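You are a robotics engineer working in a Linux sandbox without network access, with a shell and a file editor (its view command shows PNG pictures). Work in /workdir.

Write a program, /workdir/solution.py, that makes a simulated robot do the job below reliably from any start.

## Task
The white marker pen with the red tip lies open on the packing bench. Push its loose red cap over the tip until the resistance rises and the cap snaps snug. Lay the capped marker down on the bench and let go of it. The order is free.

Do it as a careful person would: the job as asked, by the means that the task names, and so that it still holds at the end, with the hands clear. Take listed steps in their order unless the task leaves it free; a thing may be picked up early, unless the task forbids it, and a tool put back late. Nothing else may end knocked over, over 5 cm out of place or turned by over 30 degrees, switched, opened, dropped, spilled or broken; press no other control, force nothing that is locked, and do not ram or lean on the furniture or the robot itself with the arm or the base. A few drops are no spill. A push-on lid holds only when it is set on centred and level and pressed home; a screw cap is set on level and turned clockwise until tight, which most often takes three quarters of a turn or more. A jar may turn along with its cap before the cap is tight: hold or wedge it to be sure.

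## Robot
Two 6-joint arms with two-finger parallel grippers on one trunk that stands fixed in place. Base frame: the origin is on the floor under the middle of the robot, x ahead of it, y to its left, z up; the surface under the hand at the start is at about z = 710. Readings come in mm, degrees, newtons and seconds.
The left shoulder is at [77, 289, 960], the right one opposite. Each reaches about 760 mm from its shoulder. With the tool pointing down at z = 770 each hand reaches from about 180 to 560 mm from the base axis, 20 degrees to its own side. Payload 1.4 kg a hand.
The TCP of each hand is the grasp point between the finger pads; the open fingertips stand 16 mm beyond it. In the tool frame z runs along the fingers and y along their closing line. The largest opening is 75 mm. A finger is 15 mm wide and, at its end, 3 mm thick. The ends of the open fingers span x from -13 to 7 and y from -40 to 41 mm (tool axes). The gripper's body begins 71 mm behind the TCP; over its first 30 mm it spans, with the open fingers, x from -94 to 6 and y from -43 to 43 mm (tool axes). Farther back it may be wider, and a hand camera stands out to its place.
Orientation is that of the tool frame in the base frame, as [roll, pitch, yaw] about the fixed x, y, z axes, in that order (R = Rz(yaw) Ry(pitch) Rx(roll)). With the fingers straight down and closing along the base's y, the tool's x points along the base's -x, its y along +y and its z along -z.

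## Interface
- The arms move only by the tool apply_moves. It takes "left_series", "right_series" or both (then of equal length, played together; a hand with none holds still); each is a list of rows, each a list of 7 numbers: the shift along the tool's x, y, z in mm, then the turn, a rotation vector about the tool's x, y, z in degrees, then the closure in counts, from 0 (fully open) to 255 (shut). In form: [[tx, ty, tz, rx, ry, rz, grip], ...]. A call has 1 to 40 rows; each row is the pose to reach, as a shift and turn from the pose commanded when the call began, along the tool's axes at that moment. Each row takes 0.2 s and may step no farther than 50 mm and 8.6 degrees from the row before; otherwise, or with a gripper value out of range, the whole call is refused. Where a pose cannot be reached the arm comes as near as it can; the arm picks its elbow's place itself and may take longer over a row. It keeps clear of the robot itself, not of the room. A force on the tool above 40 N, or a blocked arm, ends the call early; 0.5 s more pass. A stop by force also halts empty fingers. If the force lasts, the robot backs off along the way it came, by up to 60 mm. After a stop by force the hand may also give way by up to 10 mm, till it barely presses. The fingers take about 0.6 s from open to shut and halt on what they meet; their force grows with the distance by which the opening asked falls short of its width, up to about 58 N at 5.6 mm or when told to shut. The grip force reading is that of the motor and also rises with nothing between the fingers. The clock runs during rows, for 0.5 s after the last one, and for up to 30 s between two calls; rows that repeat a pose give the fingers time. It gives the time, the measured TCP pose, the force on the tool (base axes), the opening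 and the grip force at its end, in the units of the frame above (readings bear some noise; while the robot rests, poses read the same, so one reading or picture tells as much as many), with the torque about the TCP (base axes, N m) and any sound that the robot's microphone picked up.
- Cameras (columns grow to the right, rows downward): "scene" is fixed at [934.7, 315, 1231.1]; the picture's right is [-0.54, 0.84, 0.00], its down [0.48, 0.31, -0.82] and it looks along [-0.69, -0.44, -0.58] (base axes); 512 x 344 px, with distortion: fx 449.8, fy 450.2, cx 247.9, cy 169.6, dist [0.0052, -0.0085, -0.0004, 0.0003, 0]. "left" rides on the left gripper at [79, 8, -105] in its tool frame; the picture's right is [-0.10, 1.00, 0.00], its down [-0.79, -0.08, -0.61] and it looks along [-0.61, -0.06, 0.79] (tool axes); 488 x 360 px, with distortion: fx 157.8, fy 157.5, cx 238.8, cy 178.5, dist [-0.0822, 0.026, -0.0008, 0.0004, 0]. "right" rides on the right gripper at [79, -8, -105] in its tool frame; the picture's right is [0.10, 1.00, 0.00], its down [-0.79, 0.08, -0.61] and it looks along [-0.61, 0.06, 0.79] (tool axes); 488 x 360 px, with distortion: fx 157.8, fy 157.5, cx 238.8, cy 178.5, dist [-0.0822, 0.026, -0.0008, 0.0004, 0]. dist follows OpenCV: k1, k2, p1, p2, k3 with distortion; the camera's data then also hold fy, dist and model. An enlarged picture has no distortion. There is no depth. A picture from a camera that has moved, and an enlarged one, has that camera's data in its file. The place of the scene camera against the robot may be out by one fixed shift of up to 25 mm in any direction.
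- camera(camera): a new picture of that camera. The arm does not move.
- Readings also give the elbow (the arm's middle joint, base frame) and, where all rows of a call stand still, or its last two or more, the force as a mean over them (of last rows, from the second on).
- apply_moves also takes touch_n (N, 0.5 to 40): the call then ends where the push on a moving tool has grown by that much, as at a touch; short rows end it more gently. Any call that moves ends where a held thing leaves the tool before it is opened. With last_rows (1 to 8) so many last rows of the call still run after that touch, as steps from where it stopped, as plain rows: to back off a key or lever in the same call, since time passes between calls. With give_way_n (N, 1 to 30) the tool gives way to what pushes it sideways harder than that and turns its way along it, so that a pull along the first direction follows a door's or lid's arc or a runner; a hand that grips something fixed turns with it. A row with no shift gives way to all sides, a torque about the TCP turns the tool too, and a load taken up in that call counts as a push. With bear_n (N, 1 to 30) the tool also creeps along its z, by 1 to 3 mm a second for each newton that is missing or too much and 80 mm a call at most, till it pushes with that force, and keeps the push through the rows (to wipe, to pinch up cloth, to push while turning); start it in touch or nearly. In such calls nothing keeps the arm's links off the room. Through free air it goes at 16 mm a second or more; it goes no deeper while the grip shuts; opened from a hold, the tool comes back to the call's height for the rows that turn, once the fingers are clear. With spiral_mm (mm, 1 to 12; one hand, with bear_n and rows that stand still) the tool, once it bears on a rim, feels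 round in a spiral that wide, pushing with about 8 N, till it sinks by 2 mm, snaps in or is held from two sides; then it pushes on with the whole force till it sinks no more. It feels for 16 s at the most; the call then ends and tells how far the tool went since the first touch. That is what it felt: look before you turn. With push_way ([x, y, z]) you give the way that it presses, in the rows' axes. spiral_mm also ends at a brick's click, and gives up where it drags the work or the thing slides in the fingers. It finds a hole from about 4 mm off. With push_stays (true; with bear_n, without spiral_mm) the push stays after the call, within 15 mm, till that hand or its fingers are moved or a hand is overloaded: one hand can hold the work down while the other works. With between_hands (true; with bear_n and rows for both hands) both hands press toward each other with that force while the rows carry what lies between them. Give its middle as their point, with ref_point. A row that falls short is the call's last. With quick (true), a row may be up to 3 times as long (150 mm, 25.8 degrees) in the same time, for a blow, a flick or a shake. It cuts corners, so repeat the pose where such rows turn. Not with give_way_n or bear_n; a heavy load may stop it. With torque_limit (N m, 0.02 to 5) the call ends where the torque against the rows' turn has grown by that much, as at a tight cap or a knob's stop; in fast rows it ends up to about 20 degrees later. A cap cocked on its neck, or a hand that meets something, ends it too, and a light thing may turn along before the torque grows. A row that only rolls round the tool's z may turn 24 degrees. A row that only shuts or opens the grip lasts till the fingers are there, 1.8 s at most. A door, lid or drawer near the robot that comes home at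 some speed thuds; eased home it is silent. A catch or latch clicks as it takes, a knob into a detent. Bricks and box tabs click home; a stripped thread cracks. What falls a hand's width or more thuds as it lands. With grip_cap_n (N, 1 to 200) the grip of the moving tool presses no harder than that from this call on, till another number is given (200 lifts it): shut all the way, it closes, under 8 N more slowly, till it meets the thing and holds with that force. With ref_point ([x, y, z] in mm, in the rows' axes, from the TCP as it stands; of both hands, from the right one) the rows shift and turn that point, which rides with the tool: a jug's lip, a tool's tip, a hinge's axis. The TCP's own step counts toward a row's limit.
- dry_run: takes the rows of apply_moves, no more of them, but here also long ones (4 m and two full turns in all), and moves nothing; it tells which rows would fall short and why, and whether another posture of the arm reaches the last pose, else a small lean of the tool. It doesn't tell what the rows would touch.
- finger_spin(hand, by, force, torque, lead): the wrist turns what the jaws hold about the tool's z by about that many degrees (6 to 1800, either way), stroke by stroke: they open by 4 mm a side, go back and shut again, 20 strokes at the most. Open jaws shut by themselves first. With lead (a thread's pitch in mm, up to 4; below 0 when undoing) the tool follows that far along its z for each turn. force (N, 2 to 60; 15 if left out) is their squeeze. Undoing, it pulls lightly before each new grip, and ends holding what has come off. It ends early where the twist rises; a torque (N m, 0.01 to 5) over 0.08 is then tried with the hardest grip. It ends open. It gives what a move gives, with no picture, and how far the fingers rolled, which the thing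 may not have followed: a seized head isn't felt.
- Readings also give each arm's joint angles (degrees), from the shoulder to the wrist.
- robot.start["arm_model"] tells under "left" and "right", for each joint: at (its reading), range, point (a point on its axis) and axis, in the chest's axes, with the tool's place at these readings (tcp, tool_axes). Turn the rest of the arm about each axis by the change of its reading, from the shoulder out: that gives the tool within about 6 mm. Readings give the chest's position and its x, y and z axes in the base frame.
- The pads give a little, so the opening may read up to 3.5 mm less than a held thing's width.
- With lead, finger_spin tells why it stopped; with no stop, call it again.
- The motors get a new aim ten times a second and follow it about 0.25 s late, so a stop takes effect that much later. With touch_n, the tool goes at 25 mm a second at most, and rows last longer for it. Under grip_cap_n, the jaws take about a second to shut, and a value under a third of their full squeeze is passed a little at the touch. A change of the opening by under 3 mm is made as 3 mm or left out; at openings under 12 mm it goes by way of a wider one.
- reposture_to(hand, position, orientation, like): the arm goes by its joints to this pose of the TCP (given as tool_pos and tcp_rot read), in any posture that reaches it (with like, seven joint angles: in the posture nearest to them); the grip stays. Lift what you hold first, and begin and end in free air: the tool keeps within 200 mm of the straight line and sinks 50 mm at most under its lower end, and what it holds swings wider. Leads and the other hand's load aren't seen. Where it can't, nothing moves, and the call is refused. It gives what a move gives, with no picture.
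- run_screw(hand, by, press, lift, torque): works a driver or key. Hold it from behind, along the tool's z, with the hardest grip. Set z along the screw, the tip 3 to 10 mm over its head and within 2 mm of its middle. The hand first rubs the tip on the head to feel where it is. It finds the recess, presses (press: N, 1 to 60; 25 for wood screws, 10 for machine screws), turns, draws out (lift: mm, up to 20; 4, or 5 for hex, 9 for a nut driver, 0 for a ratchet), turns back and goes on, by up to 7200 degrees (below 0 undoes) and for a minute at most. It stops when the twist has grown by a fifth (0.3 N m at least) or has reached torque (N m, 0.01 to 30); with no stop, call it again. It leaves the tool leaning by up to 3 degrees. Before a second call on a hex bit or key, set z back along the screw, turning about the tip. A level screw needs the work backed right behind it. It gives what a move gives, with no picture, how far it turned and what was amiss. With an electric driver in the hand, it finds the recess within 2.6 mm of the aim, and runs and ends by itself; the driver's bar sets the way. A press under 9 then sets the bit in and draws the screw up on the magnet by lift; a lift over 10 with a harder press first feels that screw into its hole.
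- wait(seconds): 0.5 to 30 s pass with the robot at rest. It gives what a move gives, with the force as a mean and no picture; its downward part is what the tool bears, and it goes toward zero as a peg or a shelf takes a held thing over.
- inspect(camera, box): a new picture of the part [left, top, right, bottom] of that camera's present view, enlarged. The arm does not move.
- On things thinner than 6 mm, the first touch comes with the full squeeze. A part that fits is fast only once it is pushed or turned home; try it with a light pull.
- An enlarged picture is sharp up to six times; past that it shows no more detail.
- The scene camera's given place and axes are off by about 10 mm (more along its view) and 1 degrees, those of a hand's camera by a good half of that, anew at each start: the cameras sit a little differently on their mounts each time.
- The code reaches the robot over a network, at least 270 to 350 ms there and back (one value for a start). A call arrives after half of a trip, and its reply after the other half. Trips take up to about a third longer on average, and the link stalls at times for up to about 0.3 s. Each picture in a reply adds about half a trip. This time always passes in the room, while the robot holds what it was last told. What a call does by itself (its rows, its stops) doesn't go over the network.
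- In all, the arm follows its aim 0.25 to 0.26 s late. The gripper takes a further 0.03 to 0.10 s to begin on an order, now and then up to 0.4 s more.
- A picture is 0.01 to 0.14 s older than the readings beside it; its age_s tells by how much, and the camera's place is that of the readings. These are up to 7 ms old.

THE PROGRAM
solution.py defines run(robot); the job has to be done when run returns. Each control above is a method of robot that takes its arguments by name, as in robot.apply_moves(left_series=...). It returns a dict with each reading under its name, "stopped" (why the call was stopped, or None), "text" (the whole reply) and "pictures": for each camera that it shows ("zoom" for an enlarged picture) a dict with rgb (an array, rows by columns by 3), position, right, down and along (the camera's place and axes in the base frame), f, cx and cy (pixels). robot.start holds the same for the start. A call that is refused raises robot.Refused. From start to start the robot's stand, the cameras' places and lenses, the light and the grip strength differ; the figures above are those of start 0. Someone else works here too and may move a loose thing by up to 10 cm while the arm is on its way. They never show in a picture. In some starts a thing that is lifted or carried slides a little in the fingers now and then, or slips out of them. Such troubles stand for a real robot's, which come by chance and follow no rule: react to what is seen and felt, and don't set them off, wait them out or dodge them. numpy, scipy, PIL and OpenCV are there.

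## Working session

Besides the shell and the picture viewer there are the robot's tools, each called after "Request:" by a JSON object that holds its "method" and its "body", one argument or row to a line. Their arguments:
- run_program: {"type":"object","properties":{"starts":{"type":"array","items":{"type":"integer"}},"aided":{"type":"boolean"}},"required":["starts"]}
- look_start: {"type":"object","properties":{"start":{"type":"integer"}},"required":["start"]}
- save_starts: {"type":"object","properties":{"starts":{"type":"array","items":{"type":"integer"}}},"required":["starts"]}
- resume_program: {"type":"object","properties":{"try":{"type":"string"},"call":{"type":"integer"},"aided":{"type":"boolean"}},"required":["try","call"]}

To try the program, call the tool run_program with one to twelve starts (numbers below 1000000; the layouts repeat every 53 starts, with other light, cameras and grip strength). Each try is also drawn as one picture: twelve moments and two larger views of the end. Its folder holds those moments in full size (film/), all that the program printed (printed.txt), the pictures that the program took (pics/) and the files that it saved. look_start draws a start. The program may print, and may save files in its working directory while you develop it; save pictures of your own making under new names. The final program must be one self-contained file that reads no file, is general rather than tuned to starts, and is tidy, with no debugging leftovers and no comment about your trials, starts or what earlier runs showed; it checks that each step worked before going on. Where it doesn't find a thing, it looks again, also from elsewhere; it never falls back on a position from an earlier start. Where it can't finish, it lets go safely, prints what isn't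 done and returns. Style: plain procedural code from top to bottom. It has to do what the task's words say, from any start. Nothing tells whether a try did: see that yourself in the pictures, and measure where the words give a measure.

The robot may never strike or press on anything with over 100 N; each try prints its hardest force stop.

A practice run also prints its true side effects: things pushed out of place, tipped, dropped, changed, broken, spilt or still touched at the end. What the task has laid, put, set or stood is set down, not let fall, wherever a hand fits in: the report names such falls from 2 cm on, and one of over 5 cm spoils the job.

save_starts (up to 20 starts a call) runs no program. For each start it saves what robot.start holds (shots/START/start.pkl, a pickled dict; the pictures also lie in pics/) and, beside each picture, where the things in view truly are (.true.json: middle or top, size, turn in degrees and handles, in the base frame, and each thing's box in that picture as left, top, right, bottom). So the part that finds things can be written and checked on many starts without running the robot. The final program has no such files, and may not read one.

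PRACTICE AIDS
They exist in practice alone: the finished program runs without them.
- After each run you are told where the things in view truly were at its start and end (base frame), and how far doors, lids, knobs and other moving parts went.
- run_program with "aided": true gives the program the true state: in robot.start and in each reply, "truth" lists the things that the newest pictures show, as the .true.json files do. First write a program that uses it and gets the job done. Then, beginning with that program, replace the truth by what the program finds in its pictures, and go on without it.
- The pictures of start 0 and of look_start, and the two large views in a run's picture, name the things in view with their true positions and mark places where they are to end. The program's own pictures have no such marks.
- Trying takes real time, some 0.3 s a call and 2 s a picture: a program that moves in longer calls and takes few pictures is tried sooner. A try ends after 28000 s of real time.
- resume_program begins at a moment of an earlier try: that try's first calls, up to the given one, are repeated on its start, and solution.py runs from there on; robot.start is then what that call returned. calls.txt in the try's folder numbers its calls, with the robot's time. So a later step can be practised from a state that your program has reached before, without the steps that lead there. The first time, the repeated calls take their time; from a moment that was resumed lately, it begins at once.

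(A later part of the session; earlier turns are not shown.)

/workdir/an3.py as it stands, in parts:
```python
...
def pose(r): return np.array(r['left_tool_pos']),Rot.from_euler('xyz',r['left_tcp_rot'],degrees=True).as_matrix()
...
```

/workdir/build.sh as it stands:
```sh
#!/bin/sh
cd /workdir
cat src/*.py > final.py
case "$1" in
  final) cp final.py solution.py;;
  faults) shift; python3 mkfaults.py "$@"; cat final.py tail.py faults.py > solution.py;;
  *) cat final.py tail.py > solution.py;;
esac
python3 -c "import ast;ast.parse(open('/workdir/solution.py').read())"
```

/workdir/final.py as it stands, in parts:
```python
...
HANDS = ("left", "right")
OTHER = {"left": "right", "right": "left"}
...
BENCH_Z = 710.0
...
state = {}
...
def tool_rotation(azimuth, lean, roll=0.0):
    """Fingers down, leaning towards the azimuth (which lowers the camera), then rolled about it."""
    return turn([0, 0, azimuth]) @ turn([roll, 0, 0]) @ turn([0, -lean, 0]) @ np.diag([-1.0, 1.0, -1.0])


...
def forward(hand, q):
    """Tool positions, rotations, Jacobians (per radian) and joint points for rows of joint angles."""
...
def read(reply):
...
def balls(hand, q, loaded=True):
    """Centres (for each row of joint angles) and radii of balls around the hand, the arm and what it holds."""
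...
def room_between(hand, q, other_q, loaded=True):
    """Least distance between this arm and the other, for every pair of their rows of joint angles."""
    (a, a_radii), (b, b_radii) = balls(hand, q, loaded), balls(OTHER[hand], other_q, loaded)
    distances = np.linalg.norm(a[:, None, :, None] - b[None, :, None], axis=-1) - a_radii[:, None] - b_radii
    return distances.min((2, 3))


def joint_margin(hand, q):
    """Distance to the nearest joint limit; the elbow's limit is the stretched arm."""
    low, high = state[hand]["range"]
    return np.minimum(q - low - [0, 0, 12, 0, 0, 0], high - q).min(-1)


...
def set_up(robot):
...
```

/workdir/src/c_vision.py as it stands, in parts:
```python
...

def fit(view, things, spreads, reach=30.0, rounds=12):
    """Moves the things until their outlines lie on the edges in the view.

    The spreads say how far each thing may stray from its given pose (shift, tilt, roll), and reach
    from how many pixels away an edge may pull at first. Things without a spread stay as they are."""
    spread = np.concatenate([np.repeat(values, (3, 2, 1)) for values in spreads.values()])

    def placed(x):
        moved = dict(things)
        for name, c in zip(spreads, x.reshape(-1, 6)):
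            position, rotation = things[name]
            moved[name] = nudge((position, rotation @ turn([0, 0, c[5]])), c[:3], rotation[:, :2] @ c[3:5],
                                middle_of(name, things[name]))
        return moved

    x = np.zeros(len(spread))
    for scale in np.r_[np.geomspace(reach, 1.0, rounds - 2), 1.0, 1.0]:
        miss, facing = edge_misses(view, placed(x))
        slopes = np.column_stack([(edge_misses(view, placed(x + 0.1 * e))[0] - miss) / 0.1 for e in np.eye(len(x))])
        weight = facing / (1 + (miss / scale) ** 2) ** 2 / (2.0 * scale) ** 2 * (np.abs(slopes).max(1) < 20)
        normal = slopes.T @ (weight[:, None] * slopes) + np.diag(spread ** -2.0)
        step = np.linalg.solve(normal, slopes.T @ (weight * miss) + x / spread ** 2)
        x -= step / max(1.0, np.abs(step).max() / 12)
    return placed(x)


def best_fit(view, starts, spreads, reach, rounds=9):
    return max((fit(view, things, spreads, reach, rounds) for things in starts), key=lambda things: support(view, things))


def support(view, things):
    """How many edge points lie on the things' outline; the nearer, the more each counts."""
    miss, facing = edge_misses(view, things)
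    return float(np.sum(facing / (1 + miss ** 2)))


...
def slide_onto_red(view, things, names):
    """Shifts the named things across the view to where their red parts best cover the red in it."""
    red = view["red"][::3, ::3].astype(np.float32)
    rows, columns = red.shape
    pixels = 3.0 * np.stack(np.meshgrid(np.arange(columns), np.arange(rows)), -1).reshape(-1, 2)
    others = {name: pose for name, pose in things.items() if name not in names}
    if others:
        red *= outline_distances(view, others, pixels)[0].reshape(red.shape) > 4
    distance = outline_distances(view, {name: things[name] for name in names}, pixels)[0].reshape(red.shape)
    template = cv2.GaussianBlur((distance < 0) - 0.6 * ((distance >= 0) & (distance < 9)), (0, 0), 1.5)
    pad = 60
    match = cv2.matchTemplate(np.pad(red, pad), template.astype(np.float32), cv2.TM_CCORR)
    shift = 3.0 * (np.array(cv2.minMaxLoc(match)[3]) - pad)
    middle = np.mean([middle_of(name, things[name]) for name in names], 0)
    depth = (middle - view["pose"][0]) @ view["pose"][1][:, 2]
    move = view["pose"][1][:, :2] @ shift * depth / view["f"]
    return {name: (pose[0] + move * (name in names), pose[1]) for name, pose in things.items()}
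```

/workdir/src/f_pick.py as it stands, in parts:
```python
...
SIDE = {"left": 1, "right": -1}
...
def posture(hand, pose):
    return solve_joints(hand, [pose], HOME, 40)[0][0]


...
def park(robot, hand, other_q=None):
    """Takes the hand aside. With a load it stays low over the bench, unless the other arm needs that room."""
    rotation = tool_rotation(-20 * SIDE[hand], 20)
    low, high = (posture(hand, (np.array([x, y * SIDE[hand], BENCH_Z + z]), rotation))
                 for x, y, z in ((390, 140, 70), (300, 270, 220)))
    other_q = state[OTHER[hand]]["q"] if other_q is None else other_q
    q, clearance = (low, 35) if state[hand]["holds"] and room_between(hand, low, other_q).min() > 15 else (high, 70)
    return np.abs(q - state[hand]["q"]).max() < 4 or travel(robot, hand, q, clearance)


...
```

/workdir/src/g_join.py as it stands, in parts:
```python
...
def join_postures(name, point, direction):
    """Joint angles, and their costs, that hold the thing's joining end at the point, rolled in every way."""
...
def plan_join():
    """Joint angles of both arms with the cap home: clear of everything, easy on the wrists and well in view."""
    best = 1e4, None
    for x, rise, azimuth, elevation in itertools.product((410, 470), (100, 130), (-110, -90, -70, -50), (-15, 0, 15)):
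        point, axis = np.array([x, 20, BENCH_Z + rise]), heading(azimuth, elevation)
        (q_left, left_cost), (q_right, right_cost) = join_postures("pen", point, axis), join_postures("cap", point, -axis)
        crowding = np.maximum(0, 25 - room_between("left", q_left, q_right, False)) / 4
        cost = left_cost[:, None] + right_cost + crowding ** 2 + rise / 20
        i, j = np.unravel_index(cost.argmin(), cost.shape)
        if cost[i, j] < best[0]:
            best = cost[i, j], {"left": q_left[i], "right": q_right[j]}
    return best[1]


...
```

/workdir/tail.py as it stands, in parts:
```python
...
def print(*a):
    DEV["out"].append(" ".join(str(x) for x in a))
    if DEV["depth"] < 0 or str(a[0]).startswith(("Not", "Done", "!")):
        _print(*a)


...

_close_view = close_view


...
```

```bash
cd /workdir && python3 - <<'E'
import re
p='src/f_pick.py'; s=open(p).read()
old=s[s.index("    rotation = tool_rotation(-20 * SIDE[hand], 20)\n"):s.index("    return np.abs(q - state[hand][\"q\"]).max() < 4")]
new='''    side = SIDE[hand]
    low = posture(hand, (np.array([390, 140 * side, BENCH_Z + 70]), tool_rotation(-20 * side, 20)))
    high = posture(hand, (np.array([280, 290 * side, BENCH_Z + 220]), tool_rotation(0, 20)))
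    other_q = state[OTHER[hand]]["q"] if other_q is None else other_q
    q, clearance = (low, 35) if state[hand]["holds"] and room_between(hand, low, other_q).min() > 50 else (high, 70)
'''
s=s.replace(old,new); open(p,'w').write(s)
E
cat > /tmp/f33.py <<'E'
exec(open('/workdir/dev.py').read())
L=pickle.load(open('runs/016_start30/log.pkl','rb'))
class R: start=L['start']
set_up(R)
P={}
for hand in HANDS:
    side=SIDE[hand]
    P[hand]=(posture(hand, (np.array([390, 140 * side, BENCH_Z + 70]), tool_rotation(-20 * side, 20))),
     posture(hand, (np.array([280, 290 * side, BENCH_Z + 220]), tool_rotation(0, 20))),posture(hand, (np.array([300, 270 * side, BENCH_Z + 220]), tool_rotation(-20*side, 20))))
    for q in P[hand]:
        c,r=balls(hand,q); print(hand,q,joint_margin(hand,q),(np.abs(c[0][:,1])+r).max(), forward(hand,q)[3][0][2])
print(room_between('left',np.array(P['left']),np.array(P['right'])))
ql=np.array([[57.6,57.4,53.9,64.5,130.5,78.3],[59.5,76.9,43.6,53.3,136.6,81.5]])
print(room_between('left',ql,np.array(P['right'])))
E
python3 /tmp/f33.py; awk 'length>120{print FILENAME": "FNR": "length}' src/*.py
```

```text
left [ 26.11  27.61 119.48  13.    92.09   5.76] 55.51532883412071 258.9624916928417 [ 188.12  237.17 1193.95]
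left [  2.76 -20.01 132.26  47.77  90.95   2.61] 40.23071106213501 342.25747166261425 [  -9.96  303.29 1208.06]
left [  6.21 -14.59 128.5   46.62  85.33 -12.97] 41.38074264298502 340.181311836979 [  14.07  304.94 1215.49]
right [ 26.17  27.63 119.43  13.06  92.11   5.78] 55.57314036149734 259.09805966520287 [ 187.9  -237.32 1193.86]
right [  2.86 -19.97 132.23  47.77  90.98   2.67] 40.23300882555384 342.49647279249695 [ -10.   -303.57 1208.11]
right [  6.31 -14.55 128.47  46.62  85.36 -12.92] 41.383087737522864 340.38419205067447 [  14.03 -305.17 1215.51]
[[148.44 349.27 315.7 ]
 [349.27 476.   442.26]
 [315.7  442.26 408.44]]
[[-41.7   77.32  45.14]
 [-40.13  70.5   45.19]]
src/c_vision.py: 193: 122
src/g_join.py: 50: 122
```

```bash
cd /workdir && python3 - <<'E'
p='src/c_vision.py'; s=open(p).read()
s=s.replace('''    return max((fit(view, things, spreads, reach, rounds) for things in starts), key=lambda things: support(view, things))
''','''    fitted = [fit(view, things, spreads, reach, rounds) for things in starts]
    return max(fitted, key=lambda things: support(view, things))
''')
# the name reach is also a function further down
s=s.replace("def fit(view, things, spreads, reach=30.0, rounds=12):","def fit(view, things, spreads, pull=30.0, rounds=12):")
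s=s.replace('''(shift, tilt, roll), and reach
    from how many pixels away an edge may pull at first.''','''(shift, tilt, roll), and pull
    from how many pixels away an edge may draw it at first.''')
s=s.replace("np.geomspace(reach, 1.0","np.geomspace(pull, 1.0").replace("def best_fit(view, starts, spreads, reach, rounds=9)","def best_fit(view, starts, spreads, pull, rounds=9)").replace("fit(view, things, spreads, reach, rounds)","fit(view, things, spreads, pull, rounds)")
open(p,'w').write(s)
p='src/g_join.py'; s=open(p).read()
s=s.replace('''        (q_left, left_cost), (q_right, right_cost) = join_postures("pen", point, axis), join_postures("cap", point, -axis)
''','''        q_left, left_cost = join_postures("pen", point, axis)
        q_right, right_cost = join_postures("cap", point, -axis)
''')
open(p,'w').write(s)
E
./build.sh final; awk 'length>120{print FILENAME": "FNR": "length}' solution.py; grep -n "reach" src/c_vision.py; python3 - <<'E'
import ast,re
s=open('/workdir/solution.py').read(); t=ast.parse(s)
names=[]
for n in t.body:
    if isinstance(n,ast.FunctionDef): names.append(n.name)
    elif isinstance(n,ast.Assign):
        for tg in n.targets: names+= [x.id for x in ast.walk(tg) if isinstance(x,ast.Name)]
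loads=[x.id for x in ast.walk(t) if isinstance(x,ast.Name) and isinstance(x.ctx,ast.Load)]
print('unused globals',[n for n in names if n not in loads])
for f in t.body:
    if isinstance(f,ast.FunctionDef):
        st={x.id for x in ast.walk(f) if isinstance(x,ast.Name) and isinstance(x.ctx,ast.Store)}|{a.arg for a in f.args.args}
        ld={x.id for x in ast.walk(f) if isinstance(x,ast.Name) and isinstance(x.ctx,ast.Load)}
        if st-ld-{'_'}: print(f.name,'unused',st-ld-{'_'})
        if st&set(names): print(f.name,'shadows',st&set(names))
print(len(s.split('\n')))
E
grep -n "#" solution.py | grep -v -- "-----"; grep -n '"force"' solution.py
```

```text
unused globals ['run']
slide_onto_red shadows {'move'}
1184
285:        # The glossy end of the cap often mirrors grey, so the red may stop at its rim.
382:STIFFNESS = np.array([80.0, 80.0, 80.0, 10.0, 10.0, 10.0])   # of each joint, N m per radian
383:PLAY = np.array([0.15, 0.65, 0.3, 0.3, 0.35, 0.3])           # how far friction makes each joint trail
385:# Balls (centre in the tool frame, radius) that enclose fingers, camera, rack and motor.
689:# Ways to grip a lying thing: turn of the hand from the thing's heading, lean, and cost.
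890:MARK = {"pen": SHOULDER + 8, "cap": CAP_LENGTH}   # the place along each that pictures pin down best
1174:                    empty_hands(robot)   # the next attempt starts from fresh grips
398:        arm["force"] = np.array(reply[hand + "_wrist_force"])
```

```bash
cd /workdir && grep -h "SOUND" runs/01[3-6]_*/trace.txt | sed -e 's/call [0-9]*//' | sort | uniq -c; grep -n 'force' tail.py faults_body.py | head; cat runs/013_start23/printed.txt | tail -5
```

```text
     13    SOUND ['heard: thud'] ['heard']
tail.py:130:        print("push", [state[h]["force"] for h in HANDS], all(state[h]["holds"] for h in HANDS) and "gap %.1f" % misfit(held_pair())[0])
tail.py:145:        s += " F %s" % state["right"]["force"]
tail.py:151:    s = "q %s F %s w %.1f" % (state[h]["q"], state[h]["force"], state[h]["width"])
Done: the marker is capped and lies on the bench.
calls 70 t 147.3 real 122
steps: pick_up/cap:held pick_up/pen:held push_home:True join:True set_down:True measures 5
```

```bash
cd /workdir && python3 - <<'E'
p='src/d_robot.py'; s=open(p).read()
s=s.replace('''        arm["force"] = np.array(reply[hand + "_wrist_force"])\n''','')
open(p,'w').write(s)
p='src/c_vision.py'; s=open(p).read()
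s=s.replace('''    move = view["pose"][1][:, :2] @ shift * depth / view["f"]
    return {name: (pose[0] + move * (name in names), pose[1])''','''    offset = view["pose"][1][:, :2] @ shift * depth / view["f"]
    return {name: (pose[0] + offset * (name in names), pose[1])''')
open(p,'w').write(s)
p='tail.py'; s=open(p).read()
s=s.replace('''_close_view = close_view
''','''_close_view, _read = close_view, read


def read(reply):
    for hand in HANDS:
        state[hand]["force"] = np.array(reply[hand + "_wrist_force"])
    return _read(reply)
''')
open(p,'w').write(s)
E
./build.sh; sed -n 118,200p tail.py
```

```text
    n, camera, v = views[-1]
    things = None if r is None else {a[2]: r}
    DEV.setdefault("draw", []).append((n, camera, v, things))
    return (" ov %.2f sup %.0f/%d" % (overlap(v, things, a[2]), support(v, things), len(v["edges"][0][0])) if things else "") + _truth()


_fit_pair, _play_rows = fit_pair, play_rows


def fit_pair(view, things):
    r = _fit_pair(view, things)
    DEV.setdefault("fits", {})[id(view["rgb"])] = (view, r)
    return r


def play_rows(robot, paths, **k):
    r = _play_rows(robot, paths, **k)
    if len(paths) == 2:
        print("push", [state[h]["force"] for h in HANDS], all(state[h]["holds"] for h in HANDS) and "gap %.1f" % misfit(held_pair())[0])
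    return r


def _pair(a, r, views):
    fits = DEV.pop("fits", {})
    s = ""
    for n, camera, v in views:
        v, things = fits.get(id(v["rgb"]), (v, None))
        DEV.setdefault("draw", []).append((n, camera, v, things))
        if things and len(things) == 2:
            s += " ov %.2f %.2f" % (overlap(v, things, "pen", 1), overlap(v, things, "cap"))
    if isinstance(r, dict):
        s += " MISFIT " + _fmt(tuple(float(x) for x in misfit(r))) + (" 1view" if r is fits[id(views[0][2]["rgb"])][1] else "")
        s += " inhand " + " ".join("%s %.0f" % (along(state[HOLDER[k]]["holds"][k], GRIP_AT[k]), np.degrees(np.arctan2(*state[HOLDER[k]]["holds"][k][1][[0, 2], 2]))) for k in r)
        s += " F %s" % state["right"]["force"]
    return s + _gap()


def _arm(a, r, views):
    h = a[1]
    s = "q %s F %s w %.1f" % (state[h]["q"], state[h]["force"], state[h]["width"])
    if len(a) > 2 and isinstance(a[2], tuple):
        s += " err %s %s" % (state[h]["pose"][0] - a[2][0], turn_of(state[h]["pose"][1] @ a[2][1].T))
    return s


for _n in ("sight", "track"):
    _trace(_n, _seen)
for _n in ("measure_pair", "closed_up"):
    _trace(_n, _pair)
for _n in ("reach", "travel", "set_grip"):
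    _trace(_n, _arm)
for _n in ("calibrate", "pick_up", "plan_join", "join", "set_down", "push_home", "thread_on"):
    _trace(_n)
_run = run


def run(robot):
    t = time.time()
    try:
        _run(_Logged(robot))
    except Exception:
        print("! " + traceback.format_exc())
    _print("calls", DEV["n"], "t", DEV["t"], "real %.0f" % (time.time() - t))
    _print("steps:", " ".join(("%s:%s" % (l.split()[2] + ("/" + l.split()[4] if "pick_up" in l else ""), l.split("->")[1].strip()[:6])) for l in DEV["out"] if any(" %s " % k in l for k in ("pick_up", "join", "set_down", "push_home"))), "measures", sum(" measure_pair " in l for l in DEV["out"]))
    open("trace.txt", "w").write("\n".join(DEV["out"]) + "\n")
    pickle.dump({"start": dict(robot.start), "log": DEV["log"], "draw": DEV.get("draw", []), "state": state}, open("log.pkl", "wb"))
```

Request:
{"method": "run_program", "body": {
  "starts": [100,101,102,103,104,105,106,107,108,109,110,111]
}}

```text
start 100: the program ran to its end; ended at 187 s after 90 calls; force stops 0; side effects: none; picture: runs/017_start100/film.png
truly, at the start (base frame, mm): marker pen middle [601.0, -10.0, 719.0], turned 180.0 degrees; packing bench top [840.0, -105.0, 710.0], turned 180.0 degrees; marker cap middle [440.0, 29.0, 733.0], turned 180.0 degrees; paper strip middle [383.0, -315.0, 711.0], its own corners [[388.0, -296.0, 710.0], [373.0, -333.0, 710.0], [378.0, -335.0, 710.0], [393.0, -298.0, 710.0]], 100% lying open; small carton middle [403.0, -424.0, 755.0], turned -180.0 degrees; fragile label middle [265.0, -401.0, 713.0], turned -169.0 degrees; sheet end middle [309.0, -422.0, 712.0], turned to 0.0 degrees (shut -120.0, open 120.0); small carton middle [522.0, -420.0, 755.0], turned 179.0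 degrees; sheet end middle [306.0, -432.0, 712.0], turned to 0.0 degrees (shut -120.0, open 120.0); label sheet middle [226.0, -439.0, 712.0], turned -169.0 degrees; label sheet middle [221.0, -438.0, 712.0], turned -176.0 degrees; sheet end middle [309.0, -472.0, 711.0], turned to 0.0 degrees (shut -120.0, open 120.0); fragile label middle [175.0, -419.0, 713.0], turned -169.0 degrees; fragile label middle [268.0, -464.0, 712.0], turned -176.0 degrees; sheet end middle [319.0, -476.0, 710.0], turned to -0.0 degrees (shut -120.0, open 120.0); small carton middle [634.0, -421.0, 755.0], turned 179.0 degrees
truly, at the end (base frame, mm): marker pen middle [599.0, -13.0, 719.0], turned -171.0 degrees; packing bench top [840.0, -105.0, 710.0], turned 180.0 degrees; fragile label middle [265.0, -401.0, 713.0], turned -169.0 degrees; paper strip middle [383.0, -315.0, 711.0], its own corners [[388.0, -296.0, 710.0], [373.0, -333.0, 710.0], [378.0, -335.0, 710.0], [393.0, -298.0, 710.0]], 100% lying open; small carton middle [403.0, -424.0, 755.0], turned -180.0 degrees; sheet end middle [309.0, -422.0, 712.0], turned to 0.0 degrees (shut -120.0, open 120.0); sheet end middle [306.0, -432.0, 712.0], turned to 0.0 degrees (shut -120.0, open 120.0); label sheet middle [226.0, -439.0, 712.0], turned -169.0 degrees; label sheet middle [221.0, -438.0, 712.0], turned -176.0 degrees; fragile label middle [175.0, -419.0, 713.0], turned -169.0 degrees; fragile label middle [268.0, -464.0, 712.0], turned -176.0 degrees; sheet end middle [309.0, -472.0, 711.0], turned to 0.0 degrees (shut -120.0, open 120.0); label sheet middle [224.0, -469.0, 711.0], turned -2.0 degrees; label sheet middle [234.0, -474.0, 710.0], turned -1.0 degrees; sheet end middle [319.0, -476.0, 710.0], turned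 to -0.0 degrees (shut -120.0, open 120.0); sheet end middle [136.0, -444.0, 712.0], turned to 0.0 degrees (shut -120.0, open 120.0)
truly, parts that move: sheet end turns from -120 (shut) to 120 (open) degrees: 0 at the start, 0 to 0 on the way, 0 at the end; sheet end turns from -120 (shut) to 120 (open) degrees: 0 at the start, 0 to 0 on the way, 0 at the end; sheet end turns from -120 (shut) to 120 (open) degrees: 0 at the start, 0 to 0 on the way, 0 at the end; sheet end turns from -120 (shut) to 120 (open) degrees: -0 at the start, -0 to -0 on the way, -0 at the end; sheet end turns from -120 (shut) to 120 (open) degrees: 0 at the start, 0 to 0 on the way, 0 at the end; packing carton right flap turns from -90 (shut) to 60 (open) degrees: 5 at the start, 5 to 5 on the way, 5 at the end; sheet end turns from -120 (shut) to 120 (open) degrees: 0 at the start, 0 to 0 on the way, 0 at the end; packing carton front flap turns from -90 (shut) to 60 (open) degrees: 6 at the start, 6 to 6 on the way, 6 at the end
Done: the marker is capped and lies on the bench.
calls 90 t 186.2 real 226
steps: pick_up/cap:held pick_up/pen:held push_home:True join:True set_down:True measures 12

start 101: the program ran to its end; ended at 148 s after 66 calls; force stops 0; side effects: none; picture: runs/017_start101/film.png
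truly, at the start (base frame, mm): marker pen middle [601.0, -10.0, 719.0], turned 180.0 degrees; marker cap middle [440.0, 29.0, 733.0], turned 180.0 degrees; paper strip middle [383.0, -315.0, 711.0], its own corners [[388.0, -296.0, 710.0], [373.0, -333.0, 710.0], [378.0, -335.0, 710.0], [393.0, -298.0, 710.0]], 100% lying open; small carton middle [403.0, -424.0, 755.0], turned -180.0 degrees; fragile label middle [265.0, -401.0, 713.0], turned -169.0 degrees; sheet end middle [309.0, -422.0, 712.0], turned to 0.0 degrees (shut -120.0, open 120.0); small carton middle [522.0, -420.0, 755.0], turned 179.0 degrees; sheet end middle [306.0, -432.0, 712.0], turned to 0.0 degrees (shut -120.0, open 120.0); label sheet middle [226.0, -439.0, 712.0], turned -169.0 degrees; label sheet middle [221.0, -438.0, 712.0], turned -176.0 degrees; sheet end middle [309.0, -472.0, 711.0], turned to 0.0 degrees (shut -120.0, open 120.0); fragile label middle [268.0, -464.0, 712.0], turned -176.0 degrees; sheet end middle [319.0, -476.0, 710.0], turned to -0.0 degrees (shut -120.0, open 120.0); fragile label middle [175.0, -419.0, 713.0], turned -169.0 degrees; label sheet middle [224.0, -469.0, 711.0], turned -2.0 degrees; label sheet middle [234.0, -474.0, 710.0], turned -1.0 degrees
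truly, at the end (base frame, mm): marker pen middle [604.0, -13.0, 719.0], turned -166.0 degrees; packing bench top [840.0, -105.0, 710.0], turned 180.0 degrees; paper strip middle [383.0, -315.0, 711.0], its own corners [[388.0, -296.0, 710.0], [373.0, -333.0, 710.0], [378.0, -335.0, 710.0], [393.0, -298.0, 710.0]], 100% lying open; fragile label middle [265.0, -401.0, 713.0], turned -169.0 degrees; small carton middle [403.0, -424.0, 755.0], turned -180.0 degrees; sheet end middle [309.0, -422.0, 712.0], turned to 0.0 degrees (shut -120.0, open 120.0); sheet end middle [306.0, -432.0, 712.0], turned to 0.0 degrees (shut -120.0, open 120.0); label sheet middle [226.0, -439.0, 712.0], turned -169.0 degrees; label sheet middle [221.0, -438.0, 712.0], turned -176.0 degrees; fragile label middle [175.0, -419.0, 713.0], turned -169.0 degrees; fragile label middle [268.0, -464.0, 712.0], turned -176.0 degrees; sheet end middle [309.0, -472.0, 711.0], turned to 0.0 degrees (shut -120.0, open 120.0); label sheet middle [224.0, -469.0, 711.0], turned -2.0 degrees; label sheet middle [234.0, -474.0, 710.0], turned -1.0 degrees; sheet end middle [319.0, -476.0, 710.0], turned to -0.0 degrees (shut -120.0, open 120.0); sheet end middle [136.0, -444.0, 712.0], turned to 0.0 degrees (shut -120.0, open 120.0)
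truly, parts that move: sheet end turns from -120 (shut) to 120 (open) degrees: 0 at the start, 0 to 0 on the way, 0 at the end; sheet end turns from -120 (shut) to 120 (open) degrees: 0 at the start, 0 to 0 on the way, 0 at the end; sheet end turns from -120 (shut) to 120 (open) degrees: 0 at the start, 0 to 0 on the way, 0 at the end; sheet end turns from -120 (shut) to 120 (open) degrees: -0 at the start, -0 to -0 on the way, -0 at the end; sheet end turns from -120 (shut) to 120 (open) degrees: 0 at the start, 0 to 0 on the way, 0 at the end; packing carton right flap turns from -90 (shut) to 60 (open) degrees: 5 at the start, 5 to 5 on the way, 5 at the end; sheet end turns from -120 (shut) to 120 (open) degrees: 0 at the start, 0 to 0 on the way, 0 at the end; sheet end turns from -120 (shut) to 120 (open) degrees: 0 at the start, 0 to 0 on the way, 0 at the end
Done: the marker is capped and lies on the bench.
calls 66 t 147.3 real 184
steps: pick_up/cap:held pick_up/pen:held push_home:True join:True set_down:True measures 4

start 102: the program ran to its end; ended at 143 s after 63 calls; force stops 0; side effects: none; picture: runs/017_start102/film.png
truly, at the start (base frame, mm): marker pen middle [601.0, -10.0, 719.0], turned 180.0 degrees; packing bench top [840.0, -105.0, 710.0], turned 180.0 degrees; paper strip middle [383.0, -315.0, 711.0], its own corners [[388.0, -296.0, 710.0], [373.0, -333.0, 710.0], [378.0, -335.0, 710.0], [393.0, -298.0, 710.0]], 100% lying open; marker cap middle [440.0, 29.0, 733.0], turned 180.0 degrees; small carton middle [403.0, -424.0, 755.0], turned -180.0 degrees; fragile label middle [265.0, -401.0, 713.0], turned -169.0 degrees; sheet end middle [309.0, -422.0, 712.0], turned to 0.0 degrees (shut -120.0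, open 120.0); sheet end middle [306.0, -432.0, 712.0], turned to 0.0 degrees (shut -120.0, open 120.0); small carton middle [522.0, -420.0, 755.0], turned 179.0 degrees; label sheet middle [226.0, -439.0, 712.0], turned -169.0 degrees; label sheet middle [221.0, -438.0, 712.0], turned -176.0 degrees; sheet end middle [309.0, -472.0, 711.0], turned to 0.0 degrees (shut -120.0, open 120.0); fragile label middle [268.0, -464.0, 712.0], turned -176.0 degrees; fragile label middle [175.0, -419.0, 713.0], turned -169.0 degrees; sheet end middle [319.0, -476.0, 710.0], turned to -0.0 degrees (shut -120.0, open 120.0); label sheet middle [224.0, -469.0, 711.0], turned -2.0 degrees
truly, at the end (base frame, mm): marker pen middle [606.0, -11.0, 719.0], turned -167.0 degrees; packing bench top [840.0, -105.0, 710.0], turned 180.0 degrees; fragile label middle [265.0, -401.0, 713.0], turned -169.0 degrees; paper strip middle [383.0, -315.0, 711.0], its own corners [[388.0, -296.0, 710.0], [373.0, -333.0, 710.0], [378.0, -335.0, 710.0], [393.0, -298.0, 710.0]], 100% lying open; small carton middle [403.0, -424.0, 755.0], turned -180.0 degrees; sheet end middle [309.0, -422.0, 712.0], turned to 0.0 degrees (shut -120.0, open 120.0); sheet end middle [306.0, -432.0, 712.0], turned to 0.0 degrees (shut -120.0, open 120.0); label sheet middle [226.0, -439.0, 712.0], turned -169.0 degrees; label sheet middle [221.0, -438.0, 712.0], turned -176.0 degrees; fragile label middle [175.0, -419.0, 713.0], turned -169.0 degrees; fragile label middle [268.0, -464.0, 712.0], turned -176.0 degrees; sheet end middle [309.0, -472.0, 711.0], turned to 0.0 degrees (shut -120.0, open 120.0); label sheet middle [224.0, -469.0, 711.0], turned -2.0 degrees; label sheet middle [234.0, -474.0, 710.0],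 turned -1.0 degrees; sheet end middle [319.0, -476.0, 710.0], turned to -0.0 degrees (shut -120.0, open 120.0); sheet end middle [136.0, -444.0, 712.0], turned to 0.0 degrees (shut -120.0, open 120.0)
truly, parts that move: sheet end turns from -120 (shut) to 120 (open) degrees: 0 at the start, 0 to 0 on the way, 0 at the end; sheet end turns from -120 (shut) to 120 (open) degrees: 0 at the start, 0 to 0 on the way, 0 at the end; sheet end turns from -120 (shut) to 120 (open) degrees: 0 at the start, 0 to 0 on the way, 0 at the end; sheet end turns from -120 (shut) to 120 (open) degrees: -0 at the start, -0 to -0 on the way, -0 at the end; sheet end turns from -120 (shut) to 120 (open) degrees: 0 at the start, 0 to 0 on the way, 0 at the end; packing carton right flap turns from -90 (shut) to 60 (open) degrees: 5 at the start, 5 to 5 on the way, 5 at the end; sheet end turns from -120 (shut) to 120 (open) degrees: 0 at the start, 0 to 0 on the way, 0 at the end; packing carton front flap turns from -90 (shut) to 60 (open) degrees: 6 at the start, 6 to 6 on the way, 6 at the end
Done: the marker is capped and lies on the bench.
calls 63 t 141.7 real 173
steps: pick_up/cap:held pick_up/pen:held push_home:True join:True set_down:True measures 4

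start 103: the program ran to its end; ended at 148 s after 65 calls; force stops 0; side effects: none; picture: runs/017_start103/film.png
truly, at the start (base frame, mm): marker pen middle [601.0, -10.0, 719.0], turned 180.0 degrees; packing bench top [840.0, -105.0, 710.0], turned 180.0 degrees; marker cap middle [440.0, 29.0, 733.0], turned 180.0 degrees; paper strip middle [383.0, -315.0, 711.0], its own corners [[388.0, -296.0, 710.0], [373.0, -333.0, 710.0], [378.0, -335.0, 710.0], [393.0, -298.0, 710.0]], 100% lying open; small carton middle [403.0, -424.0, 755.0], turned -180.0 degrees; fragile label middle [265.0, -401.0, 713.0], turned -169.0 degrees; sheet end middle [309.0, -422.0, 712.0], turned to 0.0 degrees (shut -120.0, open 120.0); small carton middle [522.0, -420.0, 755.0], turned 179.0 degrees; sheet end middle [306.0, -432.0, 712.0], turned to 0.0 degrees (shut -120.0, open 120.0); label sheet middle [226.0, -439.0, 712.0], turned -169.0 degrees; label sheet middle [221.0, -438.0, 712.0], turned -176.0 degrees; sheet end middle [309.0, -472.0, 711.0], turned to 0.0 degrees (shut -120.0, open 120.0); fragile label middle [175.0, -419.0, 713.0], turned -169.0 degrees; fragile label middle [268.0, -464.0, 712.0], turned -176.0 degrees; sheet end middle [319.0, -476.0, 710.0], turned to -0.0 degrees (shut -120.0, open 120.0); label sheet middle [224.0, -469.0, 711.0], turned -2.0 degrees
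truly, at the end (base frame, mm): marker pen middle [603.0, -7.0, 719.0], turned -170.0 degrees; packing bench top [840.0, -105.0, 710.0], turned 180.0 degrees; fragile label middle [265.0, -401.0, 713.0], turned -169.0 degrees; paper strip middle [383.0, -315.0, 711.0], its own corners [[388.0, -296.0, 710.0], [373.0, -333.0, 710.0], [378.0, -335.0, 710.0], [393.0, -298.0, 710.0]], 100% lying open; small carton middle [403.0, -424.0, 755.0], turned -180.0 degrees; sheet end middle [309.0, -422.0, 712.0], turned to 0.0 degrees (shut -120.0, open 120.0); sheet end middle [306.0, -432.0, 712.0], turned to 0.0 degrees (shut -120.0, open 120.0); label sheet middle [226.0, -439.0, 712.0], turned -169.0 degrees; label sheet middle [221.0, -438.0, 712.0], turned -176.0 degrees; fragile label middle [175.0, -419.0, 713.0], turned -169.0 degrees; fragile label middle [268.0, -464.0, 712.0], turned -176.0 degrees; sheet end middle [309.0, -472.0, 711.0], turned to 0.0 degrees (shut -120.0, open 120.0); label sheet middle [224.0, -469.0, 711.0], turned -2.0 degrees; label sheet middle [234.0, -474.0, 710.0], turned -1.0 degrees; sheet end middle [319.0, -476.0, 710.0], turned to -0.0 degrees (shut -120.0, open 120.0); sheet end middle [136.0, -444.0, 712.0], turned to 0.0 degrees (shut -120.0, open 120.0)
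truly, parts that move: sheet end turns from -120 (shut) to 120 (open) degrees: 0 at the start, 0 to 0 on the way, 0 at the end; sheet end turns from -120 (shut) to 120 (open) degrees: 0 at the start, 0 to 0 on the way, 0 at the end; sheet end turns from -120 (shut) to 120 (open) degrees: 0 at the start, 0 to 0 on the way, 0 at the end; sheet end turns from -120 (shut) to 120 (open) degrees: -0 at the start, -0 to -0 on the way, -0 at the end; sheet end turns from -120 (shut) to 120 (open) degrees: 0 at the start, 0 to 0 on the way, 0 at the end; packing carton right flap turns from -90 (shut) to 60 (open) degrees: 5 at the start, 5 to 5 on the way, 5 at the end; sheet end turns from -120 (shut) to 120 (open) degrees: 0 at the start, 0 to 0 on the way, 0 at the end; packing carton front flap turns from -90 (shut) to 60 (open) degrees: 6 at the start, 6 to 6 on the way, 6 at the end
Done: the marker is capped and lies on the bench.
calls 65 t 147.2 real 176
steps: pick_up/cap:held pick_up/pen:held push_home:True join:True set_down:True measures 4

start 104: the program ran to its end; ended at 152 s after 65 calls; force stops 0; side effects: none; picture: runs/017_start104/film.png
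truly, at the start (base frame, mm): marker pen middle [601.0, -10.0, 719.0], turned 180.0 degrees; packing bench top [840.0, -105.0, 710.0], turned 180.0 degrees; marker cap middle [440.0, 29.0, 733.0], turned 180.0 degrees; paper strip middle [383.0, -315.0, 711.0], its own corners [[388.0, -296.0, 710.0], [373.0, -333.0, 710.0], [378.0, -335.0, 710.0], [393.0, -298.0, 710.0]], 100% lying open; small carton middle [403.0, -424.0, 755.0], turned -180.0 degrees; fragile label middle [265.0, -401.0, 713.0], turned -169.0 degrees; sheet end middle [309.0, -422.0, 712.0], turned to 0.0 degrees (shut -120.0, open 120.0); sheet end middle [306.0, -432.0, 712.0], turned to 0.0 degrees (shut -120.0, open 120.0); fragile label middle [175.0, -419.0, 713.0], turned -169.0 degrees; label sheet middle [226.0, -439.0, 712.0], turned -169.0 degrees; label sheet middle [221.0, -438.0, 712.0], turned -176.0 degrees; small carton middle [522.0, -420.0, 755.0], turned 179.0 degrees
truly, at the end (base frame, mm): marker pen middle [605.0, -6.0, 719.0], turned -170.0 degrees; packing bench top [840.0, -105.0, 710.0], turned 180.0 degrees; paper strip middle [383.0, -315.0, 711.0], its own corners [[388.0, -296.0, 710.0], [373.0, -333.0, 710.0], [378.0, -335.0, 710.0], [393.0, -298.0, 710.0]], 100% lying open; fragile label middle [265.0, -401.0, 713.0], turned -169.0 degrees; small carton middle [403.0, -424.0, 755.0], turned -180.0 degrees; sheet end middle [309.0, -422.0, 712.0], turned to 0.0 degrees (shut -120.0, open 120.0); sheet end middle [306.0, -432.0, 712.0], turned to 0.0 degrees (shut -120.0, open 120.0); label sheet middle [226.0, -439.0, 712.0], turned -169.0 degrees; label sheet middle [221.0, -438.0, 712.0], turned -176.0 degrees; fragile label middle [175.0, -419.0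, 713.0], turned -169.0 degrees; fragile label middle [268.0, -464.0, 712.0], turned -176.0 degrees; sheet end middle [309.0, -472.0, 711.0], turned to 0.0 degrees (shut -120.0, open 120.0); label sheet middle [224.0, -469.0, 711.0], turned -2.0 degrees; sheet end middle [319.0, -476.0, 710.0], turned to -0.0 degrees (shut -120.0, open 120.0); label sheet middle [234.0, -474.0, 710.0], turned -1.0 degrees; fragile label middle [268.0, -500.0, 711.0], turned -2.0 degrees
truly, parts that move: sheet end turns from -120 (shut) to 120 (open) degrees: 0 at the start, 0 to 0 on the way, 0 at the end; sheet end turns from -120 (shut) to 120 (open) degrees: 0 at the start, 0 to 0 on the way, 0 at the end; sheet end turns from -120 (shut) to 120 (open) degrees: 0 at the start, 0 to 0 on the way, 0 at the end; sheet end turns from -120 (shut) to 120 (open) degrees: -0 at the start, -0 to -0 on the way, -0 at the end; sheet end turns from -120 (shut) to 120 (open) degrees: 0 at the start, 0 to 0 on the way, 0 at the end; sheet end turns from -120 (shut) to 120 (open) degrees: 0 at the start, 0 to 0 on the way, 0 at the end; packing carton right flap turns from -90 (shut) to 60 (open) degrees: 5 at the start, 5 to 5 on the way, 5 at the end; packing carton front flap turns from -90 (shut) to 60 (open) degrees: 6 at the start, 6 to 6 on the way, 6 at the end
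Done: the marker is capped and lies on the bench.
calls 65 t 150.6 real 185
steps: pick_up/cap:held pick_up/pen:held push_home:True join:True set_down:True measures 4

start 105: the program ran to its end; ended at 153 s after 70 calls; force stops 0; side effects: none; picture: runs/017_start105/film.png
truly, at the start (base frame, mm): marker pen middle [601.0, -10.0, 719.0], turned 180.0 degrees; packing bench top [840.0, -105.0, 710.0], turned 180.0 degrees; marker cap middle [440.0, 29.0, 733.0], turned 180.0 degrees; paper strip middle [383.0, -315.0, 711.0], its own corners [[388.0, -296.0, 710.0], [373.0, -333.0, 710.0], [378.0, -335.0, 710.0], [393.0, -298.0, 710.0]], 100% lying open; fragile label middle [265.0, -401.0, 713.0], turned -169.0 degrees; small carton middle [403.0, -424.0, 755.0], turned -180.0 degrees; sheet end middle [309.0, -422.0, 712.0], turned to 0.0 degrees (shut -120.0, open 120.0); sheet end middle [306.0, -432.0, 712.0], turned to 0.0 degrees (shut -120.0, open 120.0); fragile label middle [175.0, -419.0, 713.0], turned -169.0 degrees; label sheet middle [226.0, -439.0, 712.0], turned -169.0 degrees; label sheet middle [221.0, -438.0, 712.0], turned -176.0 degrees; fragile label middle [268.0, -464.0, 712.0], turned -176.0 degrees; small carton middle [522.0, -420.0, 755.0], turned 179.0 degrees; sheet end middle [309.0, -472.0, 711.0], turned to 0.0 degrees (shut -120.0, open 120.0); sheet end middle [319.0, -476.0, 710.0], turned to -0.0 degrees (shut -120.0, open 120.0); label sheet middle [224.0, -469.0, 711.0], turned -2.0 degrees
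truly, at the end (base frame, mm): marker pen middle [599.0, -7.0, 719.0], turned -165.0 degrees; packing bench top [840.0, -105.0, 710.0], turned 180.0 degrees; fragile label middle [265.0, -401.0, 713.0], turned -169.0 degrees; paper strip middle [383.0, -315.0, 711.0], its own corners [[388.0, -296.0, 710.0], [373.0, -333.0, 710.0], [378.0, -335.0, 710.0], [393.0, -298.0, 710.0]], 100% lying open; small carton middle [403.0, -424.0, 755.0], turned -180.0 degrees; sheet end middle [309.0, -422.0, 712.0], turned to 0.0 degrees (shut -120.0, open 120.0); sheet end middle [306.0, -432.0, 712.0], turned to 0.0 degrees (shut -120.0, open 120.0); label sheet middle [226.0, -439.0, 712.0], turned -169.0 degrees; label sheet middle [221.0, -438.0, 712.0], turned -176.0 degrees; fragile label middle [175.0, -419.0, 713.0], turned -169.0 degrees; fragile label middle [268.0, -464.0, 712.0], turned -176.0 degrees; sheet end middle [309.0, -472.0, 711.0], turned to 0.0 degrees (shut -120.0, open 120.0); label sheet middle [224.0, -469.0, 711.0], turned -2.0 degrees; label sheet middle [234.0, -474.0, 710.0], turned -1.0 degrees; sheet end middle [319.0, -476.0, 710.0], turned to -0.0 degrees (shut -120.0, open 120.0); sheet end middle [136.0, -444.0, 712.0], turned to 0.0 degrees (shut -120.0, open 120.0)
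truly, parts that move: sheet end turns from -120 (shut) to 120 (open) degrees: 0 at the start, 0 to 0 on the way, 0 at the end; sheet end turns from -120 (shut) to 120 (open) degrees: 0 at the start, 0 to 0 on the way, 0 at the end; sheet end turns from -120 (shut) to 120 (open) degrees: 0 at the start, 0 to 0 on the way, 0 at the end; sheet end turns from -120 (shut) to 120 (open) degrees: -0 at the start, -0 to -0 on the way, -0 at the end; sheet end turns from -120 (shut) to 120 (open) degrees: 0 at the start, 0 to 0 on the way, 0 at the end; packing carton right flap turns from -90 (shut) to 60 (open) degrees: 5 at the start, 5 to 5 on the way, 5 at the end; sheet end turns from -120 (shut) to 120 (open) degrees: 0 at the start, 0 to 0 on the way, 0 at the end; sheet end turns from -120 (shut) to 120 (open) degrees: 0 at the start, 0 to 0 on the way, 0 at the end
Done: the marker is capped and lies on the bench.
calls 70 t 151.7 real 191
steps: pick_up/cap:held pick_up/pen:held push_home:True join:True set_down:True measures 6

start 106: the program ran to its end; ended at 154 s after 67 calls; force stops 0; side effects: none; picture: runs/017_start106/film.png
truly, at the start (base frame, mm): marker pen middle [651.0, -10.0, 719.0], turned 180.0 degrees; packing bench top [890.0, -105.0, 710.0], turned 180.0 degrees; marker cap middle [490.0, 29.0, 733.0], turned 180.0 degrees; paper strip middle [433.0, -315.0, 711.0], its own corners [[438.0, -296.0, 710.0], [423.0, -333.0, 710.0], [428.0, -335.0, 710.0], [443.0, -298.0, 710.0]], 100% lying open; small carton middle [453.0, -424.0, 755.0], turned -180.0 degrees; fragile label middle [315.0, -401.0, 713.0], turned -169.0 degrees; sheet end middle [359.0, -422.0, 712.0], turned to 0.0 degrees (shut -120.0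, open 120.0); sheet end middle [356.0, -432.0, 712.0], turned to 0.0 degrees (shut -120.0, open 120.0); label sheet middle [276.0, -439.0, 712.0], turned -169.0 degrees; fragile label middle [225.0, -419.0, 713.0], turned -169.0 degrees; label sheet middle [271.0, -438.0, 712.0], turned -176.0 degrees; small carton middle [572.0, -420.0, 755.0], turned 179.0 degrees; fragile label middle [318.0, -464.0, 712.0], turned -176.0 degrees; sheet end middle [359.0, -472.0, 711.0], turned to 0.0 degrees (shut -120.0, open 120.0); sheet end middle [369.0, -476.0, 710.0], turned to -0.0 degrees (shut -120.0, open 120.0); label sheet middle [274.0, -469.0, 711.0], turned -2.0 degrees
truly, at the end (base frame, mm): marker pen middle [665.0, -8.0, 719.0], turned -153.0 degrees; fragile label middle [315.0, -401.0, 713.0], turned -169.0 degrees; fragile label middle [225.0, -419.0, 713.0], turned -169.0 degrees; label sheet middle [276.0, -439.0, 712.0], turned -169.0 degrees; label sheet middle [271.0, -438.0, 712.0], turned -176.0 degrees; sheet end middle [359.0, -422.0, 712.0], turned to 0.0 degrees (shut -120.0, open 120.0); paper strip middle [433.0, -315.0, 711.0], its own corners [[438.0, -296.0, 710.0], [423.0, -333.0, 710.0], [428.0, -335.0, 710.0], [443.0, -298.0, 710.0]], 100% lying open; sheet end middle [356.0, -432.0, 712.0], turned to 0.0 degrees (shut -120.0, open 120.0); small carton middle [453.0, -424.0, 755.0], turned -180.0 degrees; fragile label middle [318.0, -464.0, 712.0], turned -176.0 degrees; label sheet middle [274.0, -469.0, 711.0], turned -2.0 degrees; sheet end middle [186.0, -444.0, 712.0], turned to 0.0 degrees (shut -120.0, open 120.0); label sheet middle [284.0, -474.0, 710.0], turned -1.0 degrees; sheet end middle [193.0, -456.0, 712.0], turned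 to 0.0 degrees (shut -120.0, open 120.0); sheet end middle [359.0, -472.0, 711.0], turned to 0.0 degrees (shut -120.0, open 120.0); sheet end middle [369.0, -476.0, 710.0], turned to -0.0 degrees (shut -120.0, open 120.0)
truly, parts that move: sheet end turns from -120 (shut) to 120 (open) degrees: 0 at the start, 0 to 0 on the way, 0 at the end; sheet end turns from -120 (shut) to 120 (open) degrees: 0 at the start, 0 to 0 on the way, 0 at the end; sheet end turns from -120 (shut) to 120 (open) degrees: 0 at the start, 0 to 0 on the way, 0 at the end; sheet end turns from -120 (shut) to 120 (open) degrees: -0 at the start, -0 to -0 on the way, -0 at the end; sheet end turns from -120 (shut) to 120 (open) degrees: 0 at the start, 0 to 0 on the way, 0 at the end; sheet end turns from -120 (shut) to 120 (open) degrees: 0 at the start, 0 to 0 on the way, 0 at the end; sheet end turns from -120 (shut) to 120 (open) degrees: 0 at the start, 0 to 0 on the way, 0 at the end; packing carton right flap turns from -90 (shut) to 60 (open) degrees: 5 at the start, 5 to 5 on the way, 5 at the end
Done: the marker is capped and lies on the bench.
calls 67 t 151.1 real 187
steps: pick_up/cap:held pick_up/pen:held push_home:True join:True set_down:True measures 4

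start 107: the program ran to its end; ended at 147 s after 66 calls; force stops 0; side effects: none; picture: runs/017_start107/film.png
truly, at the start (base frame, mm): marker pen middle [601.0, 40.0, 719.0], turned 180.0 degrees; marker cap middle [440.0, 79.0, 733.0], turned 180.0 degrees; paper strip middle [383.0, -265.0, 711.0], its own corners [[388.0, -246.0, 710.0], [373.0, -283.0, 710.0], [378.0, -285.0, 710.0], [393.0, -248.0, 710.0]], 100% lying open; fragile label middle [265.0, -351.0, 713.0], turned -169.0 degrees; small carton middle [403.0, -374.0, 755.0], turned -180.0 degrees; sheet end middle [309.0, -372.0, 712.0], turned to 0.0 degrees (shut -120.0, open 120.0); sheet end middle [306.0, -382.0, 712.0], turned to 0.0 degrees (shut -120.0, open 120.0); label sheet middle [226.0, -389.0, 712.0], turned -169.0 degrees; fragile label middle [175.0, -369.0, 713.0], turned -169.0 degrees; label sheet middle [221.0, -388.0, 712.0], turned -176.0 degrees; small carton middle [522.0, -370.0, 755.0], turned 179.0 degrees; fragile label middle [268.0, -414.0, 712.0], turned -176.0 degrees; sheet end middle [309.0, -422.0, 711.0], turned to 0.0 degrees (shut -120.0, open 120.0); sheet end middle [319.0, -426.0, 710.0], turned to -0.0 degrees (shut -120.0, open 120.0); label sheet middle [224.0, -419.0, 711.0], turned -2.0 degrees; label sheet middle [234.0, -424.0, 710.0], turned -1.0 degrees
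truly, at the end (base frame, mm): marker pen middle [605.0, 40.0, 719.0], turned -169.0 degrees; packing bench top [840.0, -55.0, 710.0], turned 180.0 degrees; fragile label middle [265.0, -351.0, 713.0], turned -169.0 degrees; small carton middle [403.0, -374.0, 755.0], turned -180.0 degrees; sheet end middle [309.0, -372.0, 712.0], turned to 0.0 degrees (shut -120.0, open 120.0); sheet end middle [306.0, -382.0, 712.0], turned to 0.0 degrees (shut -120.0, open 120.0); paper strip middle [383.0, -265.0, 711.0], its own corners [[388.0, -246.0, 710.0], [373.0, -283.0, 710.0], [378.0, -285.0, 710.0], [393.0, -248.0, 710.0]], 100% lying open; label sheet middle [226.0, -389.0, 712.0], turned -169.0 degrees; label sheet middle [221.0, -388.0, 712.0], turned -176.0 degrees; fragile label middle [268.0, -414.0, 712.0], turned -176.0 degrees; fragile label middle [175.0, -369.0, 713.0], turned -169.0 degrees; sheet end middle [309.0, -422.0, 711.0], turned to 0.0 degrees (shut -120.0, open 120.0); sheet end middle [319.0, -426.0, 710.0], turned to -0.0 degrees (shut -120.0, open 120.0); label sheet middle [224.0, -419.0, 711.0], turned -2.0 degrees; label sheet middle [234.0, -424.0, 710.0], turned -1.0 degrees; fragile label middle [268.0, -450.0, 711.0], turned -2.0 degrees
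truly, parts that move: sheet end turns from -120 (shut) to 120 (open) degrees: 0 at the start, 0 to 0 on the way, 0 at the end; sheet end turns from -120 (shut) to 120 (open) degrees: 0 at the start, 0 to 0 on the way, 0 at the end; sheet end turns from -120 (shut) to 120 (open) degrees: 0 at the start, 0 to 0 on the way, 0 at the end; sheet end turns from -120 (shut) to 120 (open) degrees: -0 at the start, -0 to -0 on the way, -0 at the end; sheet end turns from -120 (shut) to 120 (open) degrees: 0 at the start, 0 to 0 on the way, 0 at the end; sheet end turns from -120 (shut) to 120 (open) degrees: 0 at the start, 0 to 0 on the way, 0 at the end; packing carton right flap turns from -90 (shut) to 60 (open) degrees: 5 at the start, 5 to 5 on the way, 5 at the end; sheet end turns from -120 (shut) to 120 (open) degrees: 0 at the start, 0 to 0 on the way, 0 at the end
Done: the marker is capped and lies on the bench.
calls 66 t 146.0 real 191
steps: pick_up/cap:held pick_up/pen:held push_home:True join:True set_down:True measures 4

start 108: the program ran to its end; ended at 155 s after 65 calls; force stops 0; side effects: none; picture: runs/017_start108/film.png
truly, at the start (base frame, mm): marker pen middle [601.0, -10.0, 719.0], turned 180.0 degrees; marker cap middle [440.0, 29.0, 733.0], turned 180.0 degrees; paper strip middle [383.0, -315.0, 711.0], its own corners [[388.0, -296.0, 710.0], [373.0, -333.0, 710.0], [378.0, -335.0, 710.0], [393.0, -298.0, 710.0]], 100% lying open; small carton middle [403.0, -424.0, 755.0], turned -180.0 degrees; fragile label middle [265.0, -401.0, 713.0], turned -169.0 degrees; sheet end middle [309.0, -422.0, 712.0], turned to 0.0 degrees (shut -120.0, open 120.0); sheet end middle [306.0, -432.0, 712.0], turned to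 0.0 degrees (shut -120.0, open 120.0); fragile label middle [175.0, -419.0, 713.0], turned -169.0 degrees; label sheet middle [226.0, -439.0, 712.0], turned -169.0 degrees; small carton middle [522.0, -420.0, 755.0], turned 179.0 degrees; label sheet middle [221.0, -438.0, 712.0], turned -176.0 degrees; fragile label middle [268.0, -464.0, 712.0], turned -176.0 degrees; sheet end middle [309.0, -472.0, 711.0], turned to 0.0 degrees (shut -120.0, open 120.0); sheet end middle [319.0, -476.0, 710.0], turned to -0.0 degrees (shut -120.0, open 120.0); label sheet middle [224.0, -469.0, 711.0], turned -2.0 degrees; label sheet middle [234.0, -474.0, 710.0], turned -1.0 degrees
truly, at the end (base frame, mm): marker pen middle [593.0, -13.0, 719.0], turned 14.0 degrees; packing bench top [840.0, -105.0, 710.0], turned 180.0 degrees; paper strip middle [383.0, -315.0, 711.0], its own corners [[388.0, -296.0, 710.0], [373.0, -333.0, 710.0], [378.0, -335.0, 710.0], [393.0, -298.0, 710.0]], 100% lying open; fragile label middle [265.0, -401.0, 713.0], turned -169.0 degrees; small carton middle [403.0, -424.0, 755.0], turned -180.0 degrees; sheet end middle [309.0, -422.0, 712.0], turned to 0.0 degrees (shut -120.0, open 120.0); sheet end middle [306.0, -432.0, 712.0], turned to 0.0 degrees (shut -120.0, open 120.0); label sheet middle [226.0, -439.0, 712.0], turned -169.0 degrees; label sheet middle [221.0, -438.0, 712.0], turned -176.0 degrees; fragile label middle [175.0, -419.0, 713.0], turned -169.0 degrees; fragile label middle [268.0, -464.0, 712.0], turned -176.0 degrees; sheet end middle [309.0, -472.0, 711.0], turned to 0.0 degrees (shut -120.0, open 120.0); label sheet middle [224.0, -469.0, 711.0], turned -2.0 degrees; sheet end middle [319.0, -476.0, 710.0], turned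 to -0.0 degrees (shut -120.0, open 120.0); label sheet middle [234.0, -474.0, 710.0], turned -1.0 degrees; fragile label middle [268.0, -500.0, 711.0], turned -2.0 degrees
truly, parts that move: sheet end turns from -120 (shut) to 120 (open) degrees: 0 at the start, 0 to 0 on the way, 0 at the end; sheet end turns from -120 (shut) to 120 (open) degrees: 0 at the start, 0 to 0 on the way, 0 at the end; sheet end turns from -120 (shut) to 120 (open) degrees: 0 at the start, 0 to 0 on the way, 0 at the end; sheet end turns from -120 (shut) to 120 (open) degrees: -0 at the start, -0 to -0 on the way, -0 at the end; sheet end turns from -120 (shut) to 120 (open) degrees: 0 at the start, 0 to 0 on the way, 0 at the end; packing carton right flap turns from -90 (shut) to 60 (open) degrees: 5 at the start, 5 to 5 on the way, 5 at the end; sheet end turns from -120 (shut) to 120 (open) degrees: 0 at the start, 0 to 0 on the way, 0 at the end; sheet end turns from -120 (shut) to 120 (open) degrees: 0 at the start, 0 to 0 on the way, 0 at the end
Done: the marker is capped and lies on the bench.
calls 65 t 153.7 real 189
steps: pick_up/cap:held pick_up/pen:held push_home:True join:True set_down:True measures 4

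start 109: the program ran to its end; ended at 145 s after 65 calls; force stops 0; side effects: none; picture: runs/017_start109/film.png
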